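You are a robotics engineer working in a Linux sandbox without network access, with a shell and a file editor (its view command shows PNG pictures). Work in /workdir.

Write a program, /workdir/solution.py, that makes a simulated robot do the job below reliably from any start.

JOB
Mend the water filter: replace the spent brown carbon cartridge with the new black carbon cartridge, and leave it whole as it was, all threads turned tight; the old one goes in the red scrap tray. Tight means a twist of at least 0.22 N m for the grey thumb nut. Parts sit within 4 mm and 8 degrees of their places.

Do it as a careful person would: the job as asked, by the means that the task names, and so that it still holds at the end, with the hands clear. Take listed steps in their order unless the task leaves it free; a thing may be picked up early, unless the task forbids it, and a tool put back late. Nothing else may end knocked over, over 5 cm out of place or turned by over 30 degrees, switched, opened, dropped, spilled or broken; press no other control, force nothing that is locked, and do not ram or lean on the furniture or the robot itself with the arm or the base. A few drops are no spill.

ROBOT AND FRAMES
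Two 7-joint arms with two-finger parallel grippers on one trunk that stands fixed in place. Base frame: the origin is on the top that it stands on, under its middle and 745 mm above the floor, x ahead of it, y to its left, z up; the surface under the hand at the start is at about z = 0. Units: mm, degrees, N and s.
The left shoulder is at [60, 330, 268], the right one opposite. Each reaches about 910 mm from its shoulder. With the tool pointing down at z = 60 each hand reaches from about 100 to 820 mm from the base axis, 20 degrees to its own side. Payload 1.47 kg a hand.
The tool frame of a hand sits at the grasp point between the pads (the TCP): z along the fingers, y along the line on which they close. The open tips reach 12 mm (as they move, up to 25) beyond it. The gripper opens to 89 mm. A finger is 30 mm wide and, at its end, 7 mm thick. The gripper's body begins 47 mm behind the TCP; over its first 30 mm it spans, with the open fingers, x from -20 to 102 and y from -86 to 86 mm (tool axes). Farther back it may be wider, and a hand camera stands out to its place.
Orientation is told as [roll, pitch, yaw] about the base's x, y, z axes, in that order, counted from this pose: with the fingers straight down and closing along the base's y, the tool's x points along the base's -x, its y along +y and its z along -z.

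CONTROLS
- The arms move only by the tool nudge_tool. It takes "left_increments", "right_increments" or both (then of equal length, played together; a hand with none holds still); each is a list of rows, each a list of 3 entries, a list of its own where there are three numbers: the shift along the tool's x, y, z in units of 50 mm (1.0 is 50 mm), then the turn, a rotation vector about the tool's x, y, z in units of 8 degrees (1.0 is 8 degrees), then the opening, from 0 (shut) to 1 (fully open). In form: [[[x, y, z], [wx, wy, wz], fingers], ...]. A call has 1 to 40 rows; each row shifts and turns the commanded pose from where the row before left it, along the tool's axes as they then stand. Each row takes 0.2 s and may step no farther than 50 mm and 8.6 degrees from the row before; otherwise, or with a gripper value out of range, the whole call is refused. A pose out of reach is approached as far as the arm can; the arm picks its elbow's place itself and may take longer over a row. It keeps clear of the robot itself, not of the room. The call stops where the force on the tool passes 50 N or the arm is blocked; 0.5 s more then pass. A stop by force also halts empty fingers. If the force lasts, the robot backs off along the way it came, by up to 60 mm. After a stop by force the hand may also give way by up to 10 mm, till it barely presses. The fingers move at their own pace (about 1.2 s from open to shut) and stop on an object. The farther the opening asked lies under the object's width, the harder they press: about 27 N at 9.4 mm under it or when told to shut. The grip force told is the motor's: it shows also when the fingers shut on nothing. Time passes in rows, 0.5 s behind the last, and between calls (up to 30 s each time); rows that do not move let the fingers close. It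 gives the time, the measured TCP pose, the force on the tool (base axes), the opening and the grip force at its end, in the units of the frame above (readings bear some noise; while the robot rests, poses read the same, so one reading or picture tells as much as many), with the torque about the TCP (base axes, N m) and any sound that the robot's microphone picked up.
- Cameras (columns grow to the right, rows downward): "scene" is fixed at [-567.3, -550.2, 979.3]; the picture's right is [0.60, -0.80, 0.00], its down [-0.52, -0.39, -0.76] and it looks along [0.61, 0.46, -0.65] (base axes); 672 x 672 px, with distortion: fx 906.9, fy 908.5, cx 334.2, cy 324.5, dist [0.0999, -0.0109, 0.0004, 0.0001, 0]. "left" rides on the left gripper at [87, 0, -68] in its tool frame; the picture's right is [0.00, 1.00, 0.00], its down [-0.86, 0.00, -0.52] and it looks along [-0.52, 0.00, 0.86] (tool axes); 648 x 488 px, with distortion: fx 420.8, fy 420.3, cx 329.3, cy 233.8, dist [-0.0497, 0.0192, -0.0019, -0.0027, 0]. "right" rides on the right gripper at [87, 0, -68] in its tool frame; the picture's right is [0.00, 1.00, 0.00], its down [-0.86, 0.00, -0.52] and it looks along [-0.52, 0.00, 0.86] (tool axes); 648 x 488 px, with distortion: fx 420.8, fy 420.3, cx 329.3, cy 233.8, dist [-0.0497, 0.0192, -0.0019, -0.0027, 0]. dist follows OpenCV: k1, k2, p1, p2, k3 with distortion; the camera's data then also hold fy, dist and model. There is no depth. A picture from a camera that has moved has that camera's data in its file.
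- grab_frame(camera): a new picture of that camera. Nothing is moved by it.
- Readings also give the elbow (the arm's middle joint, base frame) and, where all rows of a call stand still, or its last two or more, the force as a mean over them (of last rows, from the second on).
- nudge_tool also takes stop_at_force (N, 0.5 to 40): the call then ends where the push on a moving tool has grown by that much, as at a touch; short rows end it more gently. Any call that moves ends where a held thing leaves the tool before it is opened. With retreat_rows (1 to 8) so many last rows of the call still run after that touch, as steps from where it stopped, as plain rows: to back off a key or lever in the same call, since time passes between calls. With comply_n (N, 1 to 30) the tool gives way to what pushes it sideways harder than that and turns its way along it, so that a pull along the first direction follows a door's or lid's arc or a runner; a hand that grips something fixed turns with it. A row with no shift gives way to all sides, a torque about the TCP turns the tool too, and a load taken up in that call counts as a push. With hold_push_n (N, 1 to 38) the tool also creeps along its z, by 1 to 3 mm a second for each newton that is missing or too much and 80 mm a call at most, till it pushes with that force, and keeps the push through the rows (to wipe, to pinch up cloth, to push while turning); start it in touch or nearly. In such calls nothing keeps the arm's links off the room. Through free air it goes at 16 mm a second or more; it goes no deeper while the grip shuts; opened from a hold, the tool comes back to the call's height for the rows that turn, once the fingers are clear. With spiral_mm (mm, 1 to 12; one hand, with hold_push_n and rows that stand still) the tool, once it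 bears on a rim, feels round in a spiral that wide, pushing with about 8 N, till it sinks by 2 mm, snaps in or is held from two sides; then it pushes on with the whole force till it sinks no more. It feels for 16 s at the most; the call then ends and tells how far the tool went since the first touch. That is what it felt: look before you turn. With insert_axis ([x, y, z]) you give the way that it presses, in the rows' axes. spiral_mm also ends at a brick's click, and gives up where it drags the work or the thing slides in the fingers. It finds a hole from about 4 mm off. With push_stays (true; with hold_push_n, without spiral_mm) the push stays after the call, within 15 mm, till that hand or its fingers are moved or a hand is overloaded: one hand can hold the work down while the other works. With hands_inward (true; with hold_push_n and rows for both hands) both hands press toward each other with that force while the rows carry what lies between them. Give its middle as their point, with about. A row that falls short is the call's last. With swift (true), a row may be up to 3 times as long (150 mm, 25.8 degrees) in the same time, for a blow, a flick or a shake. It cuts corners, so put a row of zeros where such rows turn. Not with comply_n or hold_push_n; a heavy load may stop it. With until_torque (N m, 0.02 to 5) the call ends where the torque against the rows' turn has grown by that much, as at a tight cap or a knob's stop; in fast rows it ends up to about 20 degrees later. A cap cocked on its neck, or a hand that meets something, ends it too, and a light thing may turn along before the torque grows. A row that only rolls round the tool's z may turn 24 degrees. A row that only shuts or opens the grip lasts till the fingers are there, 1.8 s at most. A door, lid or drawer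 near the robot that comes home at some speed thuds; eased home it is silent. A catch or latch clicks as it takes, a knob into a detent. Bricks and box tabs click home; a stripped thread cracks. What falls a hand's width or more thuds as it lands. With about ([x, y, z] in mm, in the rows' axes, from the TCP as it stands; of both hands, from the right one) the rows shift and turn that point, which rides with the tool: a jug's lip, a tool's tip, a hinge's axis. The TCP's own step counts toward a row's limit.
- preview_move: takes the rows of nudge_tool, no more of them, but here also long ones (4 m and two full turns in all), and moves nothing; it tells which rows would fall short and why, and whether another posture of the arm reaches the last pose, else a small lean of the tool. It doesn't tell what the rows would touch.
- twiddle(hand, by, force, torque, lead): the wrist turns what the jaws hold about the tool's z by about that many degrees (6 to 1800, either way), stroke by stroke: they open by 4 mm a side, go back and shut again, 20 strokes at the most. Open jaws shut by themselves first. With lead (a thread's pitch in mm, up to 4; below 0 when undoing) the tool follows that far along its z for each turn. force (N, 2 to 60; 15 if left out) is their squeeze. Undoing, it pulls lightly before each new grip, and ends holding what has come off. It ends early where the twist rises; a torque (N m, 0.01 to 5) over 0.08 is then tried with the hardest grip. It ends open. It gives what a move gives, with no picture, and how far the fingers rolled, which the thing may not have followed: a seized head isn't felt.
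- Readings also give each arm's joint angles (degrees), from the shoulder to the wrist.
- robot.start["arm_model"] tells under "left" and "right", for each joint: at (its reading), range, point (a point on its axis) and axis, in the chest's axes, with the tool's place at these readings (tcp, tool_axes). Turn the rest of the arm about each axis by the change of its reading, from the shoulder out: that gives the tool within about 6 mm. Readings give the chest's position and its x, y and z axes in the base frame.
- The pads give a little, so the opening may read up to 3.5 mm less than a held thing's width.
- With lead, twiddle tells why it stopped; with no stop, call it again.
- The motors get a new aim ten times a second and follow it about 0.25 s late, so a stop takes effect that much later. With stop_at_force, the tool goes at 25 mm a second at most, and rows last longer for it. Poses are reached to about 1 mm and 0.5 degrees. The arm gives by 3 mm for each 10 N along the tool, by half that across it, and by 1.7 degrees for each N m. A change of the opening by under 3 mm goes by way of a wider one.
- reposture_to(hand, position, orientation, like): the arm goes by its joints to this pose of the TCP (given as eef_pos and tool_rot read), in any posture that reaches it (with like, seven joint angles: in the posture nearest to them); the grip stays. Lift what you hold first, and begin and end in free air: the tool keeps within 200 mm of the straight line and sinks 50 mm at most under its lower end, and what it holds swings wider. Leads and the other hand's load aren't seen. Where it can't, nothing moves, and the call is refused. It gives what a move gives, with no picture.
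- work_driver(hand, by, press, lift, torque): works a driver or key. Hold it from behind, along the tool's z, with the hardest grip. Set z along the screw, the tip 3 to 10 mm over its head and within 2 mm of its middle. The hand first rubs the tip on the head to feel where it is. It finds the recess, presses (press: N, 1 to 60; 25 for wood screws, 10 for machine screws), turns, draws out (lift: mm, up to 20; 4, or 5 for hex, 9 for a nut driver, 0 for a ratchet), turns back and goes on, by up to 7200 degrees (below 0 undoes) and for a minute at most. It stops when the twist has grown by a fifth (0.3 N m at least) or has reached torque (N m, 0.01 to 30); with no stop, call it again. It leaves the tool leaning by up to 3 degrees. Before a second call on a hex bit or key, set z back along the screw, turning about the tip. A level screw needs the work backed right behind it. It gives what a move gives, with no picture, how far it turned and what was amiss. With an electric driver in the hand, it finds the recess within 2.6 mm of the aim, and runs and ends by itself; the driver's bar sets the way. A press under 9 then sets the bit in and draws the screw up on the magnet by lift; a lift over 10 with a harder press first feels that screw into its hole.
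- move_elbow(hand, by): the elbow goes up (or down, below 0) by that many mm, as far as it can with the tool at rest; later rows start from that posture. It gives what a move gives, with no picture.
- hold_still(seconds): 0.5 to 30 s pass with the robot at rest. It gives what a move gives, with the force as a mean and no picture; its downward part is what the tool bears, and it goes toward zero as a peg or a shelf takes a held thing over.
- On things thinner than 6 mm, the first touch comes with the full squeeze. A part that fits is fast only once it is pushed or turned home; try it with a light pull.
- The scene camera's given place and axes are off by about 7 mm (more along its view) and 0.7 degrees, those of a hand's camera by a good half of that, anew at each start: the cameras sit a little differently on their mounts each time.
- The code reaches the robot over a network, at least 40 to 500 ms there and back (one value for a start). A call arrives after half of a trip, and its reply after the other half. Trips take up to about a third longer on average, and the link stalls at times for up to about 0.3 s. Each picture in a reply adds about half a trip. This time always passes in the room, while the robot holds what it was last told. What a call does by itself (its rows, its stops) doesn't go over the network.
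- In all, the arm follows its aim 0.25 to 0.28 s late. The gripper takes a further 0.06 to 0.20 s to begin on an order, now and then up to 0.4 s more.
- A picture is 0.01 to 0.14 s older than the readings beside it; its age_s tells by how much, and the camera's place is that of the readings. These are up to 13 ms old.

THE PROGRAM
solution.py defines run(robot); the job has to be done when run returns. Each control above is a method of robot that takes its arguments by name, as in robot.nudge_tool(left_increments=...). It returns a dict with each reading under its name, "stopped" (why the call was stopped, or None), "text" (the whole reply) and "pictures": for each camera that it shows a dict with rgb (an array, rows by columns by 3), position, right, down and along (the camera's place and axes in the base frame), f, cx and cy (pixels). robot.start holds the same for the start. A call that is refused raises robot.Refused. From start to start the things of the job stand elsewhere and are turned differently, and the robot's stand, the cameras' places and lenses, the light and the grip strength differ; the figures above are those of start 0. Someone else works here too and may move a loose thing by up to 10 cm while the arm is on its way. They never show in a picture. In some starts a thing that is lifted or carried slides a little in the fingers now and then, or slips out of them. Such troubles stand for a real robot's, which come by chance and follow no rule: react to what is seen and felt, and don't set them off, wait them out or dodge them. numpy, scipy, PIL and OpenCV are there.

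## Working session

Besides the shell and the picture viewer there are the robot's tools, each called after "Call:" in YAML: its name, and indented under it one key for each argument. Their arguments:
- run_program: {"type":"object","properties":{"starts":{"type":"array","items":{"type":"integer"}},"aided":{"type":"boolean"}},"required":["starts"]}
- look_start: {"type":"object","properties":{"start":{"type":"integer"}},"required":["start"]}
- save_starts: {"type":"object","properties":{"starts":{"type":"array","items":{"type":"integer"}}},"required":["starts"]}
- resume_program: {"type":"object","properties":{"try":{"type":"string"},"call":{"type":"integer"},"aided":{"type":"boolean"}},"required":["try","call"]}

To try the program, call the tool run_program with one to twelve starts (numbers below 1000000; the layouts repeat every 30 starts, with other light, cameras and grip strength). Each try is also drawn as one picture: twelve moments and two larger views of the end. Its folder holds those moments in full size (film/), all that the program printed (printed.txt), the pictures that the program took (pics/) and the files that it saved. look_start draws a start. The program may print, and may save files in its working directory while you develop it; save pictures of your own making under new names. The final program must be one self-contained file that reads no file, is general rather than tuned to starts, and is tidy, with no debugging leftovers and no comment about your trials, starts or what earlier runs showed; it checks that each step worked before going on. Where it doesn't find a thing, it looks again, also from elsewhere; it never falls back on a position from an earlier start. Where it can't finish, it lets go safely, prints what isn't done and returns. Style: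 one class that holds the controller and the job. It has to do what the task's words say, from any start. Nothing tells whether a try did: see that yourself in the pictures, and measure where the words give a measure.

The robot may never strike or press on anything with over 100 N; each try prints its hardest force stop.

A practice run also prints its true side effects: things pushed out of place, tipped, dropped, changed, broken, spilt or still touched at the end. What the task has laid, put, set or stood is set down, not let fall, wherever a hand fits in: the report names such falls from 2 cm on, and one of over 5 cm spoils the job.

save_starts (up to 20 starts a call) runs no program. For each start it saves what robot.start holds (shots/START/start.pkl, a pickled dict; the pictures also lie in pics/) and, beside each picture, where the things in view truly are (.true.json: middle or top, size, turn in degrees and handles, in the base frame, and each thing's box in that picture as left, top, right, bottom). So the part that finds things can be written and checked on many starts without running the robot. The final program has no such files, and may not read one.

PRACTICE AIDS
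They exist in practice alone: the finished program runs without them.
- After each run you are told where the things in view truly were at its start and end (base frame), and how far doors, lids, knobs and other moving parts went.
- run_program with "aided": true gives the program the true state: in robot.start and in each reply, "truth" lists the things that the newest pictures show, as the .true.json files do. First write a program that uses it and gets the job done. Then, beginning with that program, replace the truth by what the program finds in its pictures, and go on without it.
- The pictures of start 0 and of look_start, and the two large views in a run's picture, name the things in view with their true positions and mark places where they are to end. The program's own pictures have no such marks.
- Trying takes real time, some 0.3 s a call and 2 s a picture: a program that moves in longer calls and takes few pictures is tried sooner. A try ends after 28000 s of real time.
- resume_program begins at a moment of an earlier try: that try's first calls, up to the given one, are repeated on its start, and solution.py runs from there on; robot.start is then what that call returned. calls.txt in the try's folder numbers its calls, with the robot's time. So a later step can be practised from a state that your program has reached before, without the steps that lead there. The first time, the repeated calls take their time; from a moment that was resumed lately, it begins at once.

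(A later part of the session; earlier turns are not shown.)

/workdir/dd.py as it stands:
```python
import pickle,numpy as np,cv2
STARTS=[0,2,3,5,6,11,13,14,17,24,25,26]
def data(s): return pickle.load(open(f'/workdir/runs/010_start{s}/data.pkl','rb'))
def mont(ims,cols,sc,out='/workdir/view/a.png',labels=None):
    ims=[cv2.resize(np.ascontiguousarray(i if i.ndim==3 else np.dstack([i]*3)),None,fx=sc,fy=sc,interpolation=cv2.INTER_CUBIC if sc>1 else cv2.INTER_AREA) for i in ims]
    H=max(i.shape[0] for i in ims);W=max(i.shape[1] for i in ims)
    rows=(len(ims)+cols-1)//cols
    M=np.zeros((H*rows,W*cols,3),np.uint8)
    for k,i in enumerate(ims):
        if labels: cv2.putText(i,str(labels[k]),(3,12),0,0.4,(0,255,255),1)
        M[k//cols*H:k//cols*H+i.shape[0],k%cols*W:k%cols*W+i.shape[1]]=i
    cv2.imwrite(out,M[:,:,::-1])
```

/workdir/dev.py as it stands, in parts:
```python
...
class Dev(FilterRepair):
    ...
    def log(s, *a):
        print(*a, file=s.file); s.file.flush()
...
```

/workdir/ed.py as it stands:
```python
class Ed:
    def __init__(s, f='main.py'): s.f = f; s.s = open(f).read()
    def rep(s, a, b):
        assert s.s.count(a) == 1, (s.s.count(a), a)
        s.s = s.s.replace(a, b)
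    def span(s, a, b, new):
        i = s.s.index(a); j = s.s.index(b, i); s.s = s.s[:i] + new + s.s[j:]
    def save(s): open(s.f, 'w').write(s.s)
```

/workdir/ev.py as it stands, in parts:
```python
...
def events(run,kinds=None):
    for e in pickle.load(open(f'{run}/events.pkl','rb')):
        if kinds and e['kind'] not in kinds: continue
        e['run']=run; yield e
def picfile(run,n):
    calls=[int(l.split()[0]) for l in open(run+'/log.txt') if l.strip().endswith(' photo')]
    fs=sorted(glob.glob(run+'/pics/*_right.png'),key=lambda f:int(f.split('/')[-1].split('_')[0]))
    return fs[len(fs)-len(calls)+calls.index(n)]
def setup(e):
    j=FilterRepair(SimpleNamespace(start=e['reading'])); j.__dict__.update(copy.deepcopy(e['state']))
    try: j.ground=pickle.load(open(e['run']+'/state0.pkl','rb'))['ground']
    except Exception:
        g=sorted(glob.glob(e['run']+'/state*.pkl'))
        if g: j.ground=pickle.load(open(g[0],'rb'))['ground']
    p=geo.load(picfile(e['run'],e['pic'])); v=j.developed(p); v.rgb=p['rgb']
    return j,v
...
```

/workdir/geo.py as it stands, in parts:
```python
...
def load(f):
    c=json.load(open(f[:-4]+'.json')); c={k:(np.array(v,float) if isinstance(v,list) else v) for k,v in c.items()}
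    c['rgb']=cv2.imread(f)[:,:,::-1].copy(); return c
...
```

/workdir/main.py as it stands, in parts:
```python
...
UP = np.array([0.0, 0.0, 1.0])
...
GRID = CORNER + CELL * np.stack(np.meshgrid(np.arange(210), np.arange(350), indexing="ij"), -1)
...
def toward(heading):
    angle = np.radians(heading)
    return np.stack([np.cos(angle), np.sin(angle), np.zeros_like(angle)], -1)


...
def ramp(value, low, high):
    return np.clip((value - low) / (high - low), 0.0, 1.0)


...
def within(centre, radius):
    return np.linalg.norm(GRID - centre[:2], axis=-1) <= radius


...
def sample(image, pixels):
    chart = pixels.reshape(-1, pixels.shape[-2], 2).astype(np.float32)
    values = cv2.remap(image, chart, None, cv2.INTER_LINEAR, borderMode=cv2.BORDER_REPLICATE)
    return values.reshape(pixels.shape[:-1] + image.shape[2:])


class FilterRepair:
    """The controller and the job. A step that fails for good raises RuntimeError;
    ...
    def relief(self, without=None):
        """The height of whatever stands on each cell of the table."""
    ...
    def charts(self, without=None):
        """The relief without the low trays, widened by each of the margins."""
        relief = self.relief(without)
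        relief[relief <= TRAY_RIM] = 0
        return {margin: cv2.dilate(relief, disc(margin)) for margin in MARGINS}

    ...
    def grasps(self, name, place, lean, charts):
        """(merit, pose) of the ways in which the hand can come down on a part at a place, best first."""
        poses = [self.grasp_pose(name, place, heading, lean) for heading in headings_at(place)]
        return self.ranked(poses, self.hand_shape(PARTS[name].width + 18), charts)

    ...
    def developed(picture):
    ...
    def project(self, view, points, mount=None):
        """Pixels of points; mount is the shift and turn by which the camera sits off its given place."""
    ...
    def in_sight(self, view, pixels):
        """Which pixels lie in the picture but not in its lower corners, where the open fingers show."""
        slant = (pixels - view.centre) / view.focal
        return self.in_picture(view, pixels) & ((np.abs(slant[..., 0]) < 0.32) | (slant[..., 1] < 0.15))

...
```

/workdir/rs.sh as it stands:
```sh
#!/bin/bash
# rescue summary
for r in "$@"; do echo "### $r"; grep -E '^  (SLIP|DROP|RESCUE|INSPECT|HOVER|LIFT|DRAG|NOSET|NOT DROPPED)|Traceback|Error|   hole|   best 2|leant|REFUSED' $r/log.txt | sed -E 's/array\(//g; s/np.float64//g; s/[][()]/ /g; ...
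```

```bash
cd /workdir && cat > rs2.sh <<'E'
#!/bin/bash
W=${W:-900} ./rs.sh "$@" | sed -E 's/best 2 ([0-9.]+)[^|]*\|/\1/g; s/INSPECT [a-z]+ [-0-9]+ [-0-9]+ [-0-9]+//g; s/(HOVER 0 None *\| *)+//g; s/\.0([, ])/\1/g' | tr -s ' ' | cut -c1-${C:-260}
E
chmod +x rs2.sh; ./rs2.sh runs/031_start{17,18}; grep -A70 '=== STEP 1' runs/031_start18/log.txt | grep -vE 'photo' | sed -E 's/ T-?[0-9.]+ / /; s/, /,/g; s/ F\[[^]]*\]//' | cut -c1-170 | head -24
```

```text
### runs/031_start17
 DROP cap 210 60 152 
SLIP cap 210 60 180 69 -0 | 1.64 hole 1.11| 202, 49.6, 8 ,0,0 true 201,50,8 0 -74.0
DROP cap 216 72 46 
SLIP cap 216 71 74 69 -0 | 1.48 hole 5.34| 182.3, 35.7, 8 ,180,0 true 182,36,8 180 -12.0| HOVER 0 None 
RESCUE cap call 94| HOVER 8 186 49 29 75 10 -31 -31 | LIFT True 22, 44, -65 , 70, 5 , 71, 10 | HOVER 2 218 -168 31 99 -65 -14 -14 | 1.54 hole 1.25| 213,-156.6, 11.8 ,54,177 true 213,-156,11 90 7.0| HOVER 0 None 
RESCUE cap call 124| HOVER 118 208 -156 31 -3 0 11 11 | LIFT False None| 1.61 213.6,-157, 10.8 ,89,86 true 213,-157,11 90 -3.0| HOVER 0 None 
RESCUE cap call 144| HOVER 14 215 -142 27 86 0 -3 -3 | LIFT False None| 1.56 212.6,-158.4, 10.4 ,65,166 true 213,-157,11 90 -3.0| HOVER 0 None 
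RESCUE cap call 161| DRAG| HOVER 18 210 -158 48 39 0 12 12 | 1.50 hole 5.26| 229.4,-134.6, 8 ,180,0 true 229,-134,8 180 -67.0| HOVER 0 None 
RESCUE cap call 178| HOVER 367 236 -141 30 -45 10 -30 -30 | LIFT True 22, 44, -65 , 70, 5 , 71, 10 | HOVER 2 219 -170 26 99 -65 -21 -21 | 1.56 218.3,-156.4, 10.4 ,65,20 true 217,-155,11 90 9.0| HOVER 0 None 
RESCUE cap call 210| HOVER 40 228 -153 29 20 0 13 13 | LIFT False None| 1.58 211.4,-158.4, 10.1 ,90,110 true 211,-158,11 90 -160.0| HOVER 0 None 
RESCUE cap call 231| HOVER 23 211 -158 29 20 0 -7 -7 | LIFT True 16, 30, 0 , 31, -5 , 31, 5 | 1.63 152.9, 89.9, 10.7 ,86,117 true 153,89,11 90 -152.0| HOVER 0 None 
RESCUE cap call 258| HOVER 62 148 99 27 117 0 14 14 | LIFT True 22, 13, -65 , 14, -60 , 32, 0 | HOVER 2 218 -162 27 99 -65 3 3 | 1.54 hole 0.77| 216.7,-156.9, 8 ,0,0 true 216,-157,8 0 -99.0|

### runs/031_start18
 DROP cap 329 -226 223 
SLIP cap 330 -226 251 15 0 | 1.84 hole 1.27| 325.5,-213.6, 8 ,0,0 true 326,-214,8 0 -49.0
RESCUE cap call 103| 1.80 hole 1.41| 325.4,-213.6, 8 ,0,0 true 326,-214,8 0 -49.0| HOVER 178 335 -214 27 -0 0 26 26 | LIFT True 22, 0, 0 , 2, -5 , 4, -10 | 1.72 hole 1.13| 328.6,-311.9, 8 ,0,0 true 329,-312,8 0 -54.0
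DROP cap 344 -248 40 
SLIP cap 344 -248 68 16 -0 | 1.70 hole 1.34| 347.1,-255.6, 8 ,0,0 true 347,-256,8 0 -41.0
DROP cap 345 -248 41 
SLIP cap 345 -248 68 16 -0 | 1.73 hole 1.17| 345,-247.3, 8 ,0,0 true 345,-248,8 0 -38.0| 

=== STEP 1 nut park call 214
216 t=279/294 nudge right_i=20 p[188.1,-12.4,256.6] r[0,0,-172] w88.8 q[20,-35,39,136,22,74,39] e532 
217 t=280/295 nudge right_i=1 p[188.3,-12.8,256.8] r[0,0,-172] w88.8 q[20,-35,39,136,22,74,39] e532 
  FILTER nut [185.8 -13.    0. ] blue [187. -13.  32.] base [196.0,-6.0,91.0] -53.0
  HOVER 0 None [] []
219 t=281/297 nudge right_i=1 p[188.3,-12.7,256.8] r[0,0,-172] w88.8 q[20,-35,39,136,22,74,39] e532 
220 t=282/298 nudge right_i=4 p[187.9,-12.9,287.4] r[0,0,-172] w88.8 q[20,-35,38,132,21,79,39] e529 
```

```bash
cd /workdir && cat > t10.py <<'E'
from ev import *
run='runs/031_start18'; e=next(events(run)); j=FilterRepair(SimpleNamespace(start=e['reading'])); j.__dict__.update(pickle.load(open(run+'/state1.pkl','rb')))
print(j.lying, j.fallen, j.axis, j.spout, j.stack)
print(len(j.grasps('nut', j.axis+156*UP, 0, j.charts('nut'))))
r=j.relief(); im=cv2.applyColorMap(np.uint8(np.clip(r,0,280)/280*255),cv2.COLORMAP_JET)[::-1,::-1]
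fs=sorted(glob.glob(run+'/pics/*_right.png'),key=lambda f:int(f.split('/')[-1].split('_')[0]))
a=np.hstack([cv2.resize(cv2.imread(f),(467,352)) for f in fs[1:4]])
cv2.imwrite('t.png',np.vstack([cv2.resize(im,(1401,420*2),interpolation=cv2.INTER_NEAREST)[::2],a]))
E
python3 t10.py
```

```text
{'new': array([  48.73046072, -195.98979242,    0.        ]), 'cap': array([ 344.43924652, -247.39556448,    0.        ])} {} [186.24938628 -13.31054111   0.        ] 3.0 ['blue', 'old', 'spacer', 'pleated', 'housing', 'nut']
0
```

View /workdir/t.png

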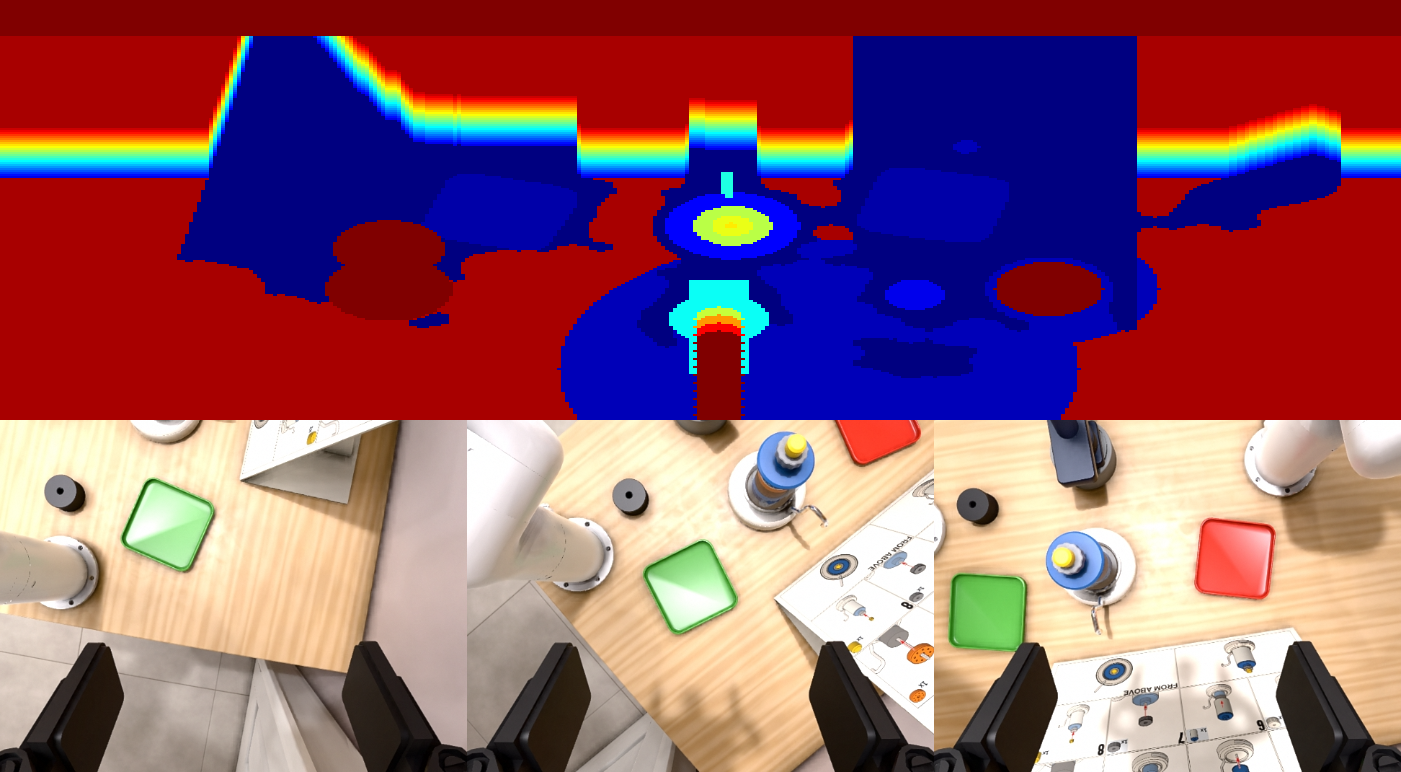

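```bash
cd /workdir && cat > surv.py <<'E'
from ev import *
import os
def surveys(pattern='runs/0[123]*_start*'):
    seen=set()
    for run in sorted(glob.glob(pattern),reverse=True):
        k=int(run.split('start')[1])
        if k in seen or not os.path.exists(run+'/state0.pkl') or not os.path.exists(run+'/events.pkl'): continue
        try: es=list(events(run)); st=pickle.load(open(run+'/state0.pkl','rb'))
        except Exception: continue
        tr={}
        for e in es[::-1]: tr.update({n:t for n,t in e['truth'].items() if 'centre' in t})
        if 'water filter leaflet' not in tr or st.get('axis') is None: continue
        calls=[int(l.split()[0]) for l in open(run+'/log.txt') if l.strip().endswith(' photo')]
        if calls[0]>12: continue
        seen.add(k)
        j=FilterRepair(SimpleNamespace(start=es[0]['reading'])); j.__dict__.update(st)
        vs=[]
        for c in calls[:3]:
            p=geo.load(picfile(run,c)); v=j.developed(p); v.rgb=p['rgb']; vs.append(v)
        t=tr['water filter leaflet']; n=toward(t['yaw']+90); rel=np.dstack([GRID,0*GRID[...,0]])-np.array(t['centre'])
        yield run,j,vs,tr,rel@n,rel@np.cross(UP,n),t
if __name__=='__main__':
    R=[]
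    for run,j,vs,tr,a,b,t in surveys():
        free=(a<-t['size'][1]/2-15 if t['size'][1]<t['size'][0] else a<-t['size'][0]/2-15)&(GRID[...,0]>90)&(np.abs(GRID[...,1])<250)&~within(j.axis,110)&~within(j.lying['new'],50)
        for n in ('red scrap tray','green tray'):
            if n in tr: free&=~within(np.array(tr[n]['centre']),100)
        d=min(t['size'][:2]); w=max(t['size'][:2])
        leaf=(a>-d/2+10)&(a<0)&(np.abs(b)<w/2-15)
        table=np.dstack([GRID,0*GRID[...,0]]); W=[];L=[]
        for v in vs:
            px=j.project(v,table); ok=j.in_sight(v,px); h,s,val=(sample(c,px) for c in v.hsv)
            W.append(np.where(ok&(h>12)&(h<50)&(val>.2),s,0)); L.append(np.where(ok&(val>.3),s,np.nan))
        W=np.max(W,0)[free]; W=W[W>0]; L=np.nanmax(np.nan_to_num(L),0)[leaf]; L=L[L>0]
        R.append((run[5:],(j.ground[free]>20).mean(),*np.percentile(W,[3,50]),*np.percentile(L,[50,80])))
    print(t['size'],len(R))
    for key in (lambda r:-r[1],lambda r:r[2],lambda r:-r[5]):
        for r in sorted(R,key=key)[:7]: print(r[0],'blocked %.2f wood p3 %.2f p50 %.2f leaf p50 %.2f p80 %.2f'%r[1:])
        print()
E
python3 surv.py
```

```text
Traceback (most recent call last):
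  File "/workdir/surv.py", line 24, in <module>
    for run,j,vs,tr,a,b,t in surveys():
                             ~~~~~~~^^
  File "/workdir/surv.py", line 19, in surveys
    p=geo.load(picfile(run,c)); v=j.developed(p); v.rgb=p['rgb']; vs.append(v)
               ~~~~~~~^^^^^^^
  File "/workdir/ev.py", line 13, in picfile
    return fs[len(fs)-len(calls)+calls.index(n)]
           ~~^^^^^^^^^^^^^^^^^^^^^^^^^^^^^^^^^^^
IndexError: list index out of range
```

```bash
cd /workdir && python3 - <<'E'
from ed import Ed
e=Ed('surv.py')
e.rep("        if calls[0]>12: continue\n","        if calls[0]>12 or len(glob.glob(run+'/pics/*_right.png'))<len(calls): continue\n")
e.save()
E
python3 surv.py 2>&1 | tail -30; df -h /workdir | tail -1; for r in runs/030_start16 runs/028_start6; do ls $r/pics/*_right.png | wc -l; grep -c ' photo$' $r/log.txt; done
```

```text
[420.0, 193.0, 265.0] 49
031_start18 blocked 0.58 wood p3 0.20 p50 0.28 leaf p50 0.07 p80 0.14
031_start25 blocked 0.00 wood p3 0.34 p50 0.38 leaf p50 0.14 p80 0.16
031_start21 blocked 0.00 wood p3 0.29 p50 0.34 leaf p50 0.11 p80 0.14
031_start20 blocked 0.00 wood p3 0.30 p50 0.36 leaf p50 0.14 p80 0.17
031_start19 blocked 0.00 wood p3 0.35 p50 0.40 leaf p50 0.15 p80 0.18
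031_start17 blocked 0.00 wood p3 0.31 p50 0.36 leaf p50 0.12 p80 0.14
030_start8 blocked 0.00 wood p3 0.36 p50 0.42 leaf p50 0.24 p80 0.26

031_start18 blocked 0.58 wood p3 0.20 p50 0.28 leaf p50 0.07 p80 0.14
022_start38 blocked 0.00 wood p3 0.21 p50 0.27 leaf p50 0.03 p80 0.05
019_start54 blocked 0.00 wood p3 0.21 p50 0.26 leaf p50 0.03 p80 0.04
019_start48 blocked 0.00 wood p3 0.24 p50 0.32 leaf p50 0.06 p80 0.10
021_start50 blocked 0.00 wood p3 0.25 p50 0.31 leaf p50 0.08 p80 0.10
021_start90 blocked 0.00 wood p3 0.27 p50 0.32 leaf p50 0.10 p80 0.11
021_start62 blocked 0.00 wood p3 0.27 p50 0.33 leaf p50 0.10 p80 0.12

021_start45 blocked 0.00 wood p3 0.39 p50 0.44 leaf p50 0.25 p80 0.27
028_start11 blocked 0.00 wood p3 0.38 p50 0.42 leaf p50 0.21 p80 0.26
030_start8 blocked 0.00 wood p3 0.36 p50 0.42 leaf p50 0.24 p80 0.26
028_start2 blocked 0.00 wood p3 0.35 p50 0.40 leaf p50 0.20 p80 0.24
030_start16 blocked 0.00 wood p3 0.36 p50 0.41 leaf p50 0.21 p80 0.24
030_start7 blocked 0.00 wood p3 0.32 p50 0.37 leaf p50 0.19 p80 0.23
019_start64 blocked 0.00 wood p3 0.36 p50 0.41 leaf p50 0.19 p80 0.23

/dev/vda        252G  3.6G   78G   5% /
62
61
78
77
```

```bash
cd /workdir && cat > t11.py <<'E'
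from surv import *
D=[]
for run,j,vs,tr,a,b,t in surveys():
    free=(a<-112)&(GRID[...,0]>90)&(np.abs(GRID[...,1])<250)&~within(j.axis,110)&~within(j.lying['new'],50)
    for n in ('red scrap tray','green tray'):
        if n in tr: free&=~within(np.array(tr[n]['centre']),100)
    leaf=(a>-86)&(a<0)&(np.abs(b)<195); table=np.dstack([GRID,0*GRID[...,0]])
    extra=[]
    for e in list(events(run,['part','hold']))[::4]:
        try: extra.append(setup(e)[1])
        except Exception: pass
    for k,v in enumerate(vs+extra):
        px=j.project(v,table); ok=j.in_sight(v,px); h,s,val=(sample(c,px) for c in v.hsv)
        w=ok&free&(h>15)&(h<45)&(val>.3); l=ok&leaf&(val>.3)
        if w.sum()<150: continue
        H,S,V=(c[::3,::3] for c in v.hsv); warm=(H>15)&(H<41)
        D.append(dict(run=run[5:],k=k,W=np.c_[s[w],val[w]],L=np.c_[s[l],val[l]],S=S[warm],V=V[warm]))
pickle.dump(D,open('wood.pkl','wb')); print(len(D))
E
python3 t11.py; cat > t12.py <<'E'
from ev import *
D=pickle.load(open('wood.pkl','rb')); np.set_printoptions(precision=2,suppress=True)
def est(d,low,vmin,q):
    S,V=d['S'],d['V']; m=(S>0.26-low*ramp(V,.85,1.))&(S<.6)&(V>vmin); return np.percentile(S[m],q) if m.any() else .38
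for low,vmin,q,f in [(0,.15,50,.68),(0,.3,50,.68),(.1,.15,50,.68),(.1,.3,50,.68),(.1,.3,50,.72),(.12,.3,55,.7),(.1,.3,50,'d'),(.1,.3,50,'v')]:
    E=np.array([est(d,low,vmin,q) for d in D]); R=np.array([np.median(d['W'][:,0]) for d in D])
    thr=lambda e,X: e-0.11 if f=='d' else e*0.7-0.05*ramp(X[:,1],.92,1.) if f=='v' else f*e
    miss=np.array([(d['W'][:,0]<thr(e,d['W'])).mean() for d,e in zip(D,E)]); fal=np.array([(d['L'][:,0]>thr(e,d['L'])).mean() if len(d['L'])>100 else 0 for d,e in zip(D,E)])
    sv=np.array([d['k']<3 for d in D])
    print(low,vmin,q,f,'bias',np.percentile(E-R,[0,2,50,98,100]),'miss',np.sort(miss[sv])[-4:],np.sort(miss[~sv])[-4:],'false',np.sort(fal[sv])[-4:],np.median(fal[sv]).round(2))
E
python3 t12.py
```

```text
381
0 0.15 50 0.68 bias [-0.45 -0.1   0.01  0.07  0.1 ] miss [0.19 0.19 0.28 0.33] [0.31 0.4  0.41 0.47] false [0.1  0.1  0.11 0.29] 0.03
0 0.3 50 0.68 bias [-0.45 -0.11  0.01  0.06  0.1 ] miss [0.19 0.2  0.26 0.33] [0.31 0.4  0.4  0.47] false [0.1  0.1  0.11 0.29] 0.03
0.1 0.15 50 0.68 bias [-0.45 -0.1   0.01  0.06  0.1 ] miss [0.17 0.19 0.24 0.27] [0.31 0.4  0.41 0.47] false [0.1  0.1  0.11 0.29] 0.03
0.1 0.3 50 0.68 bias [-0.45 -0.11  0.01  0.06  0.1 ] miss [0.17 0.19 0.2  0.27] [0.31 0.4  0.4  0.47] false [0.1  0.1  0.11 0.29] 0.03
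0.1 0.3 50 0.72 bias [-0.45 -0.11  0.01  0.06  0.1 ] miss [0.27 0.3  0.43 0.47] [0.36 0.42 0.42 0.54] false [0.07 0.07 0.09 0.14] 0.03
0.12 0.3 55 0.7 bias [-0.44 -0.09  0.01  0.07  0.11] miss [0.26 0.29 0.39 0.44] [0.36 0.41 0.42 0.53] false [0.07 0.08 0.09 0.15] 0.03
0.1 0.3 50 d bias [-0.45 -0.11  0.01  0.06  0.1 ] miss [0.17 0.18 0.22 0.26] [0.33 0.42 0.42 0.47] false [0.06 0.08 0.08 0.12] 0.03
0.1 0.3 50 v bias [-0.45 -0.11  0.01  0.06  0.1 ] miss [0.11 0.12 0.22 0.34] [0.32 0.41 0.41 0.5 ] false [0.08 0.09 0.09 0.18] 0.03
```

```bash
cd /workdir && cat > t13.py <<'E'
from ev import *
D=[d for d in pickle.load(open('wood.pkl','rb')) if d['k']<3]; np.set_printoptions(precision=2,suppress=True)
for lo,hi in [(.3,.5),(.5,.7),(.7,.8),(.8,.9),(.9,.95),(.95,.98),(.98,1.01)]:
    w=[];l=[]
    for d in D:
        S,V=d['S'],d['V']; e=np.median(S[(S>.26)&(S<.6)&(V>.15)])
        X=d['W']; x=X[(X[:,1]>lo)&(X[:,1]<=hi),0]
        if len(x)>100: w.append((np.percentile(x,15),np.percentile(x,15)/e))
        X=d['L']; x=X[(X[:,1]>lo)&(X[:,1]<=hi),0]
        if len(x)>100: l.append((np.percentile(x,90),np.percentile(x,90)/e))
    w=np.sort(np.array(w).reshape(-1,2),0); l=np.sort(np.array(l).reshape(-1,2),0)
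    print(lo,hi,len(w),'wood min',w[:3,0],'rel',w[:3,1],len(l),'leaf max',l[-3:,0],'rel',l[-3:,1])
E
python3 t13.py
```

```text
0.3 0.5 1 wood min [0.49] rel [1.23] 82 leaf max [0.74 0.75 0.77] rel [2.37 2.43 2.45]
0.5 0.7 66 wood min [0.26 0.28 0.29] rel [0.82 0.83 0.84] 132 leaf max [0.3  0.31 0.65] rel [0.99 1.   1.78]
0.7 0.8 126 wood min [0.22 0.22 0.22] rel [0.69 0.7  0.72] 117 leaf max [0.26 0.26 0.32] rel [0.65 0.75 1.02]
0.8 0.9 115 wood min [0.18 0.2  0.2 ] rel [0.58 0.59 0.62] 92 leaf max [0.2  0.22 0.22] rel [0.47 0.51 0.51]
0.9 0.95 41 wood min [0.16 0.22 0.24] rel [0.52 0.65 0.66] 19 leaf max [0.19 0.21 0.22] rel [0.45 0.47 0.49]
0.95 0.98 14 wood min [0.22 0.27 0.27] rel [0.72 0.74 0.74] 8 leaf max [0.15 0.16 0.2 ] rel [0.39 0.39 0.46]
0.98 1.01 12 wood min [0.2  0.23 0.23] rel [0.64 0.65 0.66] 8 leaf max [0.08 0.09 0.18] rel [0.24 0.26 0.44]
```

```bash
cd /workdir && wc -l main.py && sed -n 1,420p main.py
```

```text
1599 main.py
"""Mend the water filter: take it apart, change the carbon cartridge and build it up again.

The right arm does the work and sees with its own camera; the left arm waits aside.
Lengths are in mm and angles in degrees. A pose of the hand is the array
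[x, y, z, heading, lean]: the heading is the direction in which its camera stands out,
and the lean tips the hand over toward that side.
"""
from itertools import product
from types import SimpleNamespace

import cv2
import numpy as np
from scipy.optimize import least_squares
from scipy.spatial.transform import Rotation

UP = np.array([0.0, 0.0, 1.0])
RISE = np.array([0.0, 0.0, 1.0, 0.0, 0.0])
LEVEL = np.eye(3)
LEVEL_HAND = np.diag([-1.0, 1.0, -1.0])
SHOULDERS = {"right": np.array([60.0, -330.0]), "left": np.array([60.0, 330.0])}
SHOULDER = SHOULDERS["right"]
LEFT_WAY_OUT = [np.array(pose, float) for pose in ([265, 560, 430, -30, 0], [60, 870, 400, 0, 0])]
LEFT_JOINT = np.array([141.0, 330.0])
SURVEY = [np.array(pose, float) for pose in
          ([367, -339, 420, 100, -31], [270, -225, 420, 140, -31], [279, 93, 420, 170, -31])]
HUB = np.array([300.0, -100.0, 380.0, 45.0, 0.0])
BRISK = {"pace": 42.0, "turn": 8.4}
FULL_OPENING = 89.0
CAMERA = np.array([87.0, 0.0, -68.0])
FINGERTIPS = ((22, 38, 56, 66, 75, 89), (25, 24, 21.6, 19.4, 17, 12))

CELL = 4.0
CORNER = np.array([-200.0, -680.0])
GRID = CORNER + CELL * np.stack(np.meshgrid(np.arange(210), np.arange(350), indexing="ij"), -1)
UNSEEN_HEIGHT = 270.0
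NO_WAY = 2000.0
WALL_LIMIT = 565.0
MARGINS = (8, 14, 22, 32)
TIGHT_MARGINS = (4, 8, 14)
LEANS = np.arange(-65.0, 41.0, 5.0)
ON_ITS_SIDE = 30.0
UPSIDE_DOWN = 70.0

BASE_TOP = 32.0
ROD_TOP = 181.0
PITCH = 1.25
THREAD_TURN = 2160.0
TIGHT = 0.30
TRAY_FLOOR = 4.0
TRAY_RIM = 12.0
LEAN = 35.0
BASE = ("white", [(65.3, 1.0), (65.3, 8.0), (63.9, 25.6)])


def part(label, colour, rings, marks, height, width, seat, tips,
         lean=0.0, mouth=0.0, neck=(), grips=(), reversible=False):
    """A round part; heights count from its underside. rings: (radius, height) of its coloured outline;
    marks: the same of the circles on its top; width: where it is gripped; seat: its height on the filter;
    tips: where the fingertips end; lean: how the hand leans to clear the rod; mouth: where its bore begins;
    neck: the rings of a narrower top; grips: (width, from, to) of the stretches by which it can be held,
    unless they are its flank and its faces; reversible: whether its two faces are alike."""
    radius = max(r for r, _ in rings)
    return SimpleNamespace(label=label, colour=colour, rings=rings, marks=marks, radius=radius, height=height,
                           width=width, seat=seat, tips=tips, lean=lean, mouth=mouth, neck=neck,
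                           grips=grips or [(width, 0, height), (height, 0, height)], reversible=reversible,
                           hull=np.array([(radius, 0.0), *rings, *neck]), middle=(rings[0][1] + rings[-1][1]) / 2)


def drum(label, colour, height, seat, tips, lean=LEAN):
    rings = [(27.2, 0.0), (28.0, 0.8), (28.0, height - 0.8), (27.2, height)]
    return part(label, colour, rings, [(27.5, height), (6.0, height)], height, 56, seat, tips, lean, reversible=True)


PARTS = {
    "blue": drum("blue cartridge", "blue", 30, 32, 9.7),
    "old": drum("brown cartridge", "brown", 30, 62, 9.7),
    "new": drum("black cartridge", "black", 30, 62, 9.7),
    "spacer": drum("orange spacer", "orange", 12, 92, 2.7),
    "pleated": drum("white cartridge", "white", 30, 104, 14.5, lean=0.0),
    "housing": part("housing", "blue", [(37.4, 105), (37.4, 106.8), (36, 108.6)], [(4.7, 124)], 124, 30, 32, 111.5,
                    mouth=105.0, neck=[(15, 108.6), (15, 124)],
                    grips=[(30, 111.5, 124), (74, 72, 102), (74, 40, 70), (74, 4, 34)]),
    "nut": part("thumb nut", "grey", [(18.5, 0), (18.5, 13), (17.5, 14)], [(18, 14), (4.4, 14)], 14, 38, 156, 3.5),
    "cap": part("end cap", "yellow", [(11, 0), (11, 12.7), (8, 16)], [], 16, 22, 172, 3.0),
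}
LOOSE_ON_ROD = {"nut": 163.5, "cap": 179.5}
HOLE_FROM_BELOW = {"nut": 4.95, "cap": 3.0}
COVERS = ["cap", "nut", "housing", "pleated", "spacer"]


def toward(heading):
    angle = np.radians(heading)
    return np.stack([np.cos(angle), np.sin(angle), np.zeros_like(angle)], -1)


def bearing(vector):
    return np.degrees(np.arctan2(vector[1], vector[0]))


def wrapped(angle):
    return (angle + 180.0) % 360.0 - 180.0


def headings_at(place):
    return bearing(place[:2] - SHOULDER) + np.arange(-150.0, 151.0, 10.0)


def ramp(value, low, high):
    return np.clip((value - low) / (high - low), 0.0, 1.0)


def turned(rotation_vector):
    return Rotation.from_rotvec(rotation_vector, degrees=True).as_matrix()


def tipped(tilt, direction):
    return turned(tilt * toward(direction + 90.0))


def hand_axes(pose):
    return turned([0, 0, pose[3]]) @ turned([0, pose[4], 0]) @ np.diag([1.0, -1.0, -1.0])


def resting(spec, axes):
    """How high the middle of a part's coloured body lies over its lowest point."""
    return np.max(spec.hull @ (np.hypot(*axes[:2, 2]), -axes[2, 2])) + spec.middle * axes[2, 2]


def surface(spec):
    """Points on a part, in its own frame."""
    ring = toward(np.arange(0.0, 360.0, 30.0))
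    rings = [spec.radius * ring + height * UP for height in np.linspace(0, spec.rings[-1][1], 5)]
    return np.vstack(rings + [spec.radius / 2 * ring[::2], np.zeros(3), spec.height * UP])


def best_first(ways):
    """Pairs of a merit and a choice, in falling order of merit."""
    return sorted(ways, key=lambda way: -way[0])


def top_merit(ways):
    """The merit of the first of some ranked ways."""
    return ways[0][0] if ways else -99.0


def disc(radius):
    size = 2 * int(round(radius / CELL)) + 1
    return cv2.getStructuringElement(cv2.MORPH_ELLIPSE, (size, size))


def square(radius, step):
    """Level shifts of up to a radius each way."""
    steps = np.arange(-radius, radius + step / 2, step)
    return np.stack(np.meshgrid(steps, steps, [0.0]), -1).reshape(-1, 3)


def within(centre, radius):
    return np.linalg.norm(GRID - centre[:2], axis=-1) <= radius


def lookup(chart, points):
    cells = np.clip(np.rint((points[..., :2] - CORNER) / CELL).astype(int), 0, np.array(chart.shape) - 1)
    return chart[cells[..., 0], cells[..., 1]]


def sample(image, pixels):
    chart = pixels.reshape(-1, pixels.shape[-2], 2).astype(np.float32)
    values = cv2.remap(image, chart, None, cv2.INTER_LINEAR, borderMode=cv2.BORDER_REPLICATE)
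    return values.reshape(pixels.shape[:-1] + image.shape[2:])


class FilterRepair:
    """The controller and the job. A step that fails for good raises RuntimeError;
    a part that leaves the fingers raises InterruptedError, and is then found and taken again."""

    def __init__(self, robot):
        self.robot = robot
        self.reading = robot.start
        self.pose = self.measured_pose()
        self.opening = FULL_OPENING
        self.mount = np.zeros(6)
        self.ground = np.zeros(GRID.shape[:2], np.float32)
        self.axis = None
        self.spout = None
        self.tray = None
        self.stack = ["blue", "old"] + COVERS[::-1]
        self.seats = {name: spec.seat for name, spec in PARTS.items()}
        self.lying = {}
        self.fallen = {}
        self.held = None
        self.bumps = 0
        self.misses = 0
        self.least_twist = 0.0

    # ---------------------------------------------------------------- moving

    def measured(self, hand="right"):
        turn = Rotation.from_euler("xyz", self.reading[hand + "_tool_rot"], degrees=True)
        return np.array(self.reading[hand + "_eef_pos"], float), turn.as_matrix() @ LEVEL_HAND

    def measured_pose(self):
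        point, axes = self.measured()
        outward = bearing(point[:2] - SHOULDER)
        heading = outward + wrapped(bearing(axes[:, 1]) + 90.0 - outward)
        return np.r_[point, heading, np.degrees(np.arcsin(-axes[2, 0]))]

    def force(self):
        return np.array(self.reading["right_ft_force"], float)

    def width(self):
        return self.reading["right_gripper_width"]

    def row(self, axes, shift, next_axes):
        turn = Rotation.from_matrix(axes.T @ next_axes).as_rotvec(degrees=True)
        return [(axes.T @ shift / 50.0).tolist(), (turn / 8.0).tolist(), self.opening / FULL_OPENING]

    def still(self, count=1):
        return [[[0, 0, 0], [0, 0, 0], self.opening / FULL_OPENING]] * count

    def rows(self, poses, pace, turn):
        rows, last = [], self.pose
        for pose in poses:
            change = pose - last
            count = int(max(np.linalg.norm(change[:3]) / pace, np.linalg.norm(change[3:]) / turn)) + 1
            axes = [hand_axes(last + change * k / count) for k in range(count + 1)]
            rows += [self.row(axes[k], change[:3] / count, axes[k + 1]) for k in range(count)]
            last = pose
        return rows

    def play(self, rows, **options):
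        for first in range(0, len(rows), 40):
            self.reading = self.robot.nudge_tool(right_increments=rows[first:first + 40], **options)
            if self.reading["stopped"] or "out of reach" in self.reading["text"]:
                break

    def move(self, *poses, pace=30.0, turn=8.0, **options):
        """Go through the poses; tells whether the hand got to the last one."""
        changed = np.any(np.abs(np.array(poses) - self.pose) > 1e-6, axis=0)
        self.play(self.rows(poses, pace, turn), **options)
        actual = self.measured_pose()
        astray = np.abs(actual - poses[-1]) > (5, 5, 5, 4, 4)
        arrived = not (self.reading["stopped"] or astray.any())
        self.pose = np.array(poses[-1]) if arrived else np.where(changed | astray, actual, poses[-1])
        self.check_hold()
        return arrived

    def check_hold(self):
        if self.held and self.width() < self.held.width - 6:
            name, self.held = self.held.name, None
            self.lying[name] = np.r_[self.pose[:2], 0.0]
            raise InterruptedError(f"the {PARTS[name].label} slipped out of the fingers")

    def trim(self):
        """Take out what the measured pose lacks of the wanted one."""
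        for _ in range(2):
            point, axes = self.measured()
            shift, wanted = self.pose[:3] - point, hand_axes(self.pose)
            angle = np.degrees(Rotation.from_matrix(axes.T @ wanted).magnitude())
            if np.abs(shift).max() < 0.65 and angle < 0.8:
                return
            if angle > 8 or np.linalg.norm(shift) > 20:
                raise RuntimeError("the arm does not follow")
            self.play([self.row(axes, 0.7 * shift, wanted if angle >= 0.8 else axes)])
            self.check_hold()

    def fingers(self, opening):
        self.opening = min(opening, FULL_OPENING)
        self.play(self.still())

    def preview(self, poses):
        """Whether the arm can follow the poses, and whether it can be at the last one in any way."""
        for every in (1, 2, 3, 6):
            rows = self.rows(poses[:-2:every] + poses[-2:], BRISK["pace"] * every, BRISK["turn"] * every)
            if len(rows) <= 40:
                break
        text = self.robot.preview_move(right_increments=rows[:40])["text"]
        return "every row is in reach" in text, "no clear posture" not in text

    def raise_elbow(self):
        """An elbow that has drifted sideways goes back up, where it is clear of the room."""
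        twist = self.reading["right_joint angles"][2]
        if 30 < abs(twist) < 150 and abs(twist - self.least_twist) > 10:
            self.reading = self.robot.move_elbow(hand="right", by=300.0)
            self.least_twist = self.reading["right_joint angles"][2]
            self.check_hold()

    def reposture(self, hand, pose):
        side = 1.0 if hand == "right" else -1.0
        outward = bearing(pose[:2] - SHOULDERS[hand])
        angles = Rotation.from_matrix(hand_axes(pose) @ LEVEL_HAND).as_euler("xyz", degrees=True)
        like = [side * outward, -20, 0, 110, 0, 90, side * (outward - pose[3])]
        self.reading = self.robot.reposture_to(hand=hand, position=pose[:3].tolist(),
                                               orientation=angles.tolist(), like=[float(a) for a in like])
        if np.linalg.norm(self.measured(hand)[0] - pose[:3]) > 8:
            raise RuntimeError(f"the {hand} arm did not get to its place")
        if hand == "right":
            self.pose = pose.copy()

    def make_room(self):
        """Draw both hands in, swing the left arm aside and raise the right one over the table."""
        rows = {}
        for hand, shoulder in SHOULDERS.items():
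            point, axes = self.measured(hand)
            out = point[:2] - shoulder
            goal = np.r_[shoulder + out * min(1.0, 340.0 / np.linalg.norm(out)), 430.0]
            rows[hand + "_increments"] = [self.row(axes, (goal - point) / 8, axes)] * 8
        self.reading = self.robot.nudge_tool(**rows)
        for pose in LEFT_WAY_OUT:
            self.reposture("left", pose)
        self.reposture("right", SURVEY[0])

    # ---------------------------------------------------------------- keeping clear

    def relief(self, without=None):
        """The height of whatever stands on each cell of the table."""
        chart = self.ground.copy()
        chart[GRID[..., 0] > WALL_LIMIT] = NO_WAY
        chart[(np.abs(GRID[..., 0] + 16) < 96) & (np.abs(GRID[..., 1]) < 30)] = 108
        posts = [(np.zeros(2), 50, 108), (SHOULDER, 64, 16), (SHOULDER, 54, 330), (SHOULDERS["left"], 64, NO_WAY),
                 (LEFT_JOINT, 56, 400)]
        posts += [(np.array([-back, 0.0]), 24, 160 + 2.7 * back) for back in range(0, 200, 16)]
        if self.axis is not None:
            posts.append((self.axis, 67, 36))
            if without not in self.stack:
                posts.append((self.axis, 6, ROD_TOP))
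                posts += [(self.axis, PARTS[n].radius + 2, self.seats[n] + PARTS[n].height) for n in self.stack]
            if self.spout is None:
                posts.append((self.axis, 105, 114))
            else:
                posts += [(self.axis + r * toward(self.spout), 6, 114) for r in range(60, 104, 6)]
        posts += [(place, PARTS[n].radius + 2, place[2] + PARTS[n].height)
                  for n, place in self.lying.items() if n != without]
        for centre, radius, height in posts:
            chart = np.maximum(chart, np.float32(height) * within(centre, radius))
        return chart

    @staticmethod
    def hand_shape(opening):
        """Points on the fingers, the gripper's body, its camera and the wrist, in the tool frame."""
        half, tip = opening / 2, np.interp(opening, *FINGERTIPS)
        knuckle = min(half + 42, 86)
        finger = [(half, tip - back) for back in range(0, 50, 10)]
        finger += [(half + 8, tip), (half + 12, tip - 20), (half + 22, tip - 38), (knuckle, tip - 42)]
        points = [(x, side * y, z) for x in (-15, -5, 5, 15) for side in (-1, 1) for y, z in finger]
        points += [(x, y, z) for x in (-20, 0, 20) for y in np.linspace(-knuckle, knuckle, 13) for z in (-47, -77)]
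        points += [(x, y, z) for x, z in ((40, -80), (60, -76), (80, -58), (103, -58), (112, -80), (105, -105))
                   for y in (-20, -7, 7, 20)]
        ring = toward(np.arange(0.0, 360.0, 18.0))
        rear = [radius * ring + z * UP for radius, z in
                ((42, -82), (50, -110), (50, -140), (50, -175), (50, -210), (50, -250), (50, -290))]
        return np.vstack([points] + rear)

    @staticmethod
    def load_shape(held):
        return held.foot + surface(PARTS[held.name]) @ held.axes.T

    def body(self, pose, shape, laden=False):
        """The shape at a pose, with the wrist's side link and, if laden, the held part."""
        axes = hand_axes(pose)
        wrist = pose[:3] - 247 * axes[:, 2]
        ring = toward(np.arange(0.0, 360.0, 30.0))
        points = [pose[:3] + shape @ axes.T, wrist + 76 * toward(bearing(SHOULDER - wrist[:2])) + 50 * (ring - UP)]
        if laden and self.held:
            points.append(pose[:3] + self.load_shape(self.held) @ axes.T)
        return np.vstack(points)

    def headroom(self, pose, shape, chart):
        """How far the hand has to rise from a pose to pass well over what the chart holds."""
        points = self.body(pose, shape, laden=True)
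        return np.max(lookup(chart, points) + 12 - points[:, 2])

    @staticmethod
    def strain(pose):
        """How awkward a pose is for the arm; above 1 it is not tried."""
        wrist = pose[:3] - 247 * hand_axes(pose)[:, 2] - np.r_[SHOULDER, 268.0]
        twist = abs(wrapped(pose[3] - bearing(wrist)))
        out = np.linalg.norm(wrist[:2])
        reach = np.hypot(out - 76, wrist[2])
        return max(twist / 135.0, 1 - (out - 130) / 100, 1 - (reach - 104) / 80, 1 - (614 - reach) / 120)

    @staticmethod
    def grasp_pose(name, place, heading, lean):
        spec, angle = PARTS[name], np.radians(lean)
        height = spec.tips + np.interp(spec.width, *FINGERTIPS) * np.cos(angle) + 15 * abs(np.sin(angle))
        return np.r_[place + height * UP + 5 * np.sin(angle) * toward(heading), heading, lean]

    def charts(self, without=None):
        """The relief without the low trays, widened by each of the margins."""
        relief = self.relief(without)
        relief[relief <= TRAY_RIM] = 0
        return {margin: cv2.dilate(relief, disc(margin)) for margin in MARGINS}

    def ease(self, pose, shape, charts):
        """How good a pose is, by the room around the shape and the arm's strain; None if it won't do."""
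        strain, room = self.strain(pose), 0
        if strain <= 1:
            points = self.body(pose, shape)
            for margin, chart in charts.items():
                below = lookup(chart, points)
                if np.any((below > 0) & (points[:, 2] < below + margin / 2)):
                    break
                room = margin
        return room - 16 * strain ** 2 if room else None

    def ranked(self, poses, shape, charts):
        """(merit, pose) of those poses that will do, best first."""
        ways = [(self.ease(pose, shape, charts), pose) for pose in poses]
        return best_first(way for way in ways if way[0] is not None)

    def grasps(self, name, place, lean, charts):
        """(merit, pose) of the ways in which the hand can come down on a part at a place, best first."""
        poses = [self.grasp_pose(name, place, heading, lean) for heading in headings_at(place)]
        return self.ranked(poses, self.hand_shape(PARTS[name].width + 18), charts)

    @staticmethod
    def off_shoulder(pose):
        out = pose[:2] - SHOULDER
        return np.r_[SHOULDER + out * max(1.0, 190.0 / np.linalg.norm(out)), pose[2:]]

    def paths(self, goal):
```

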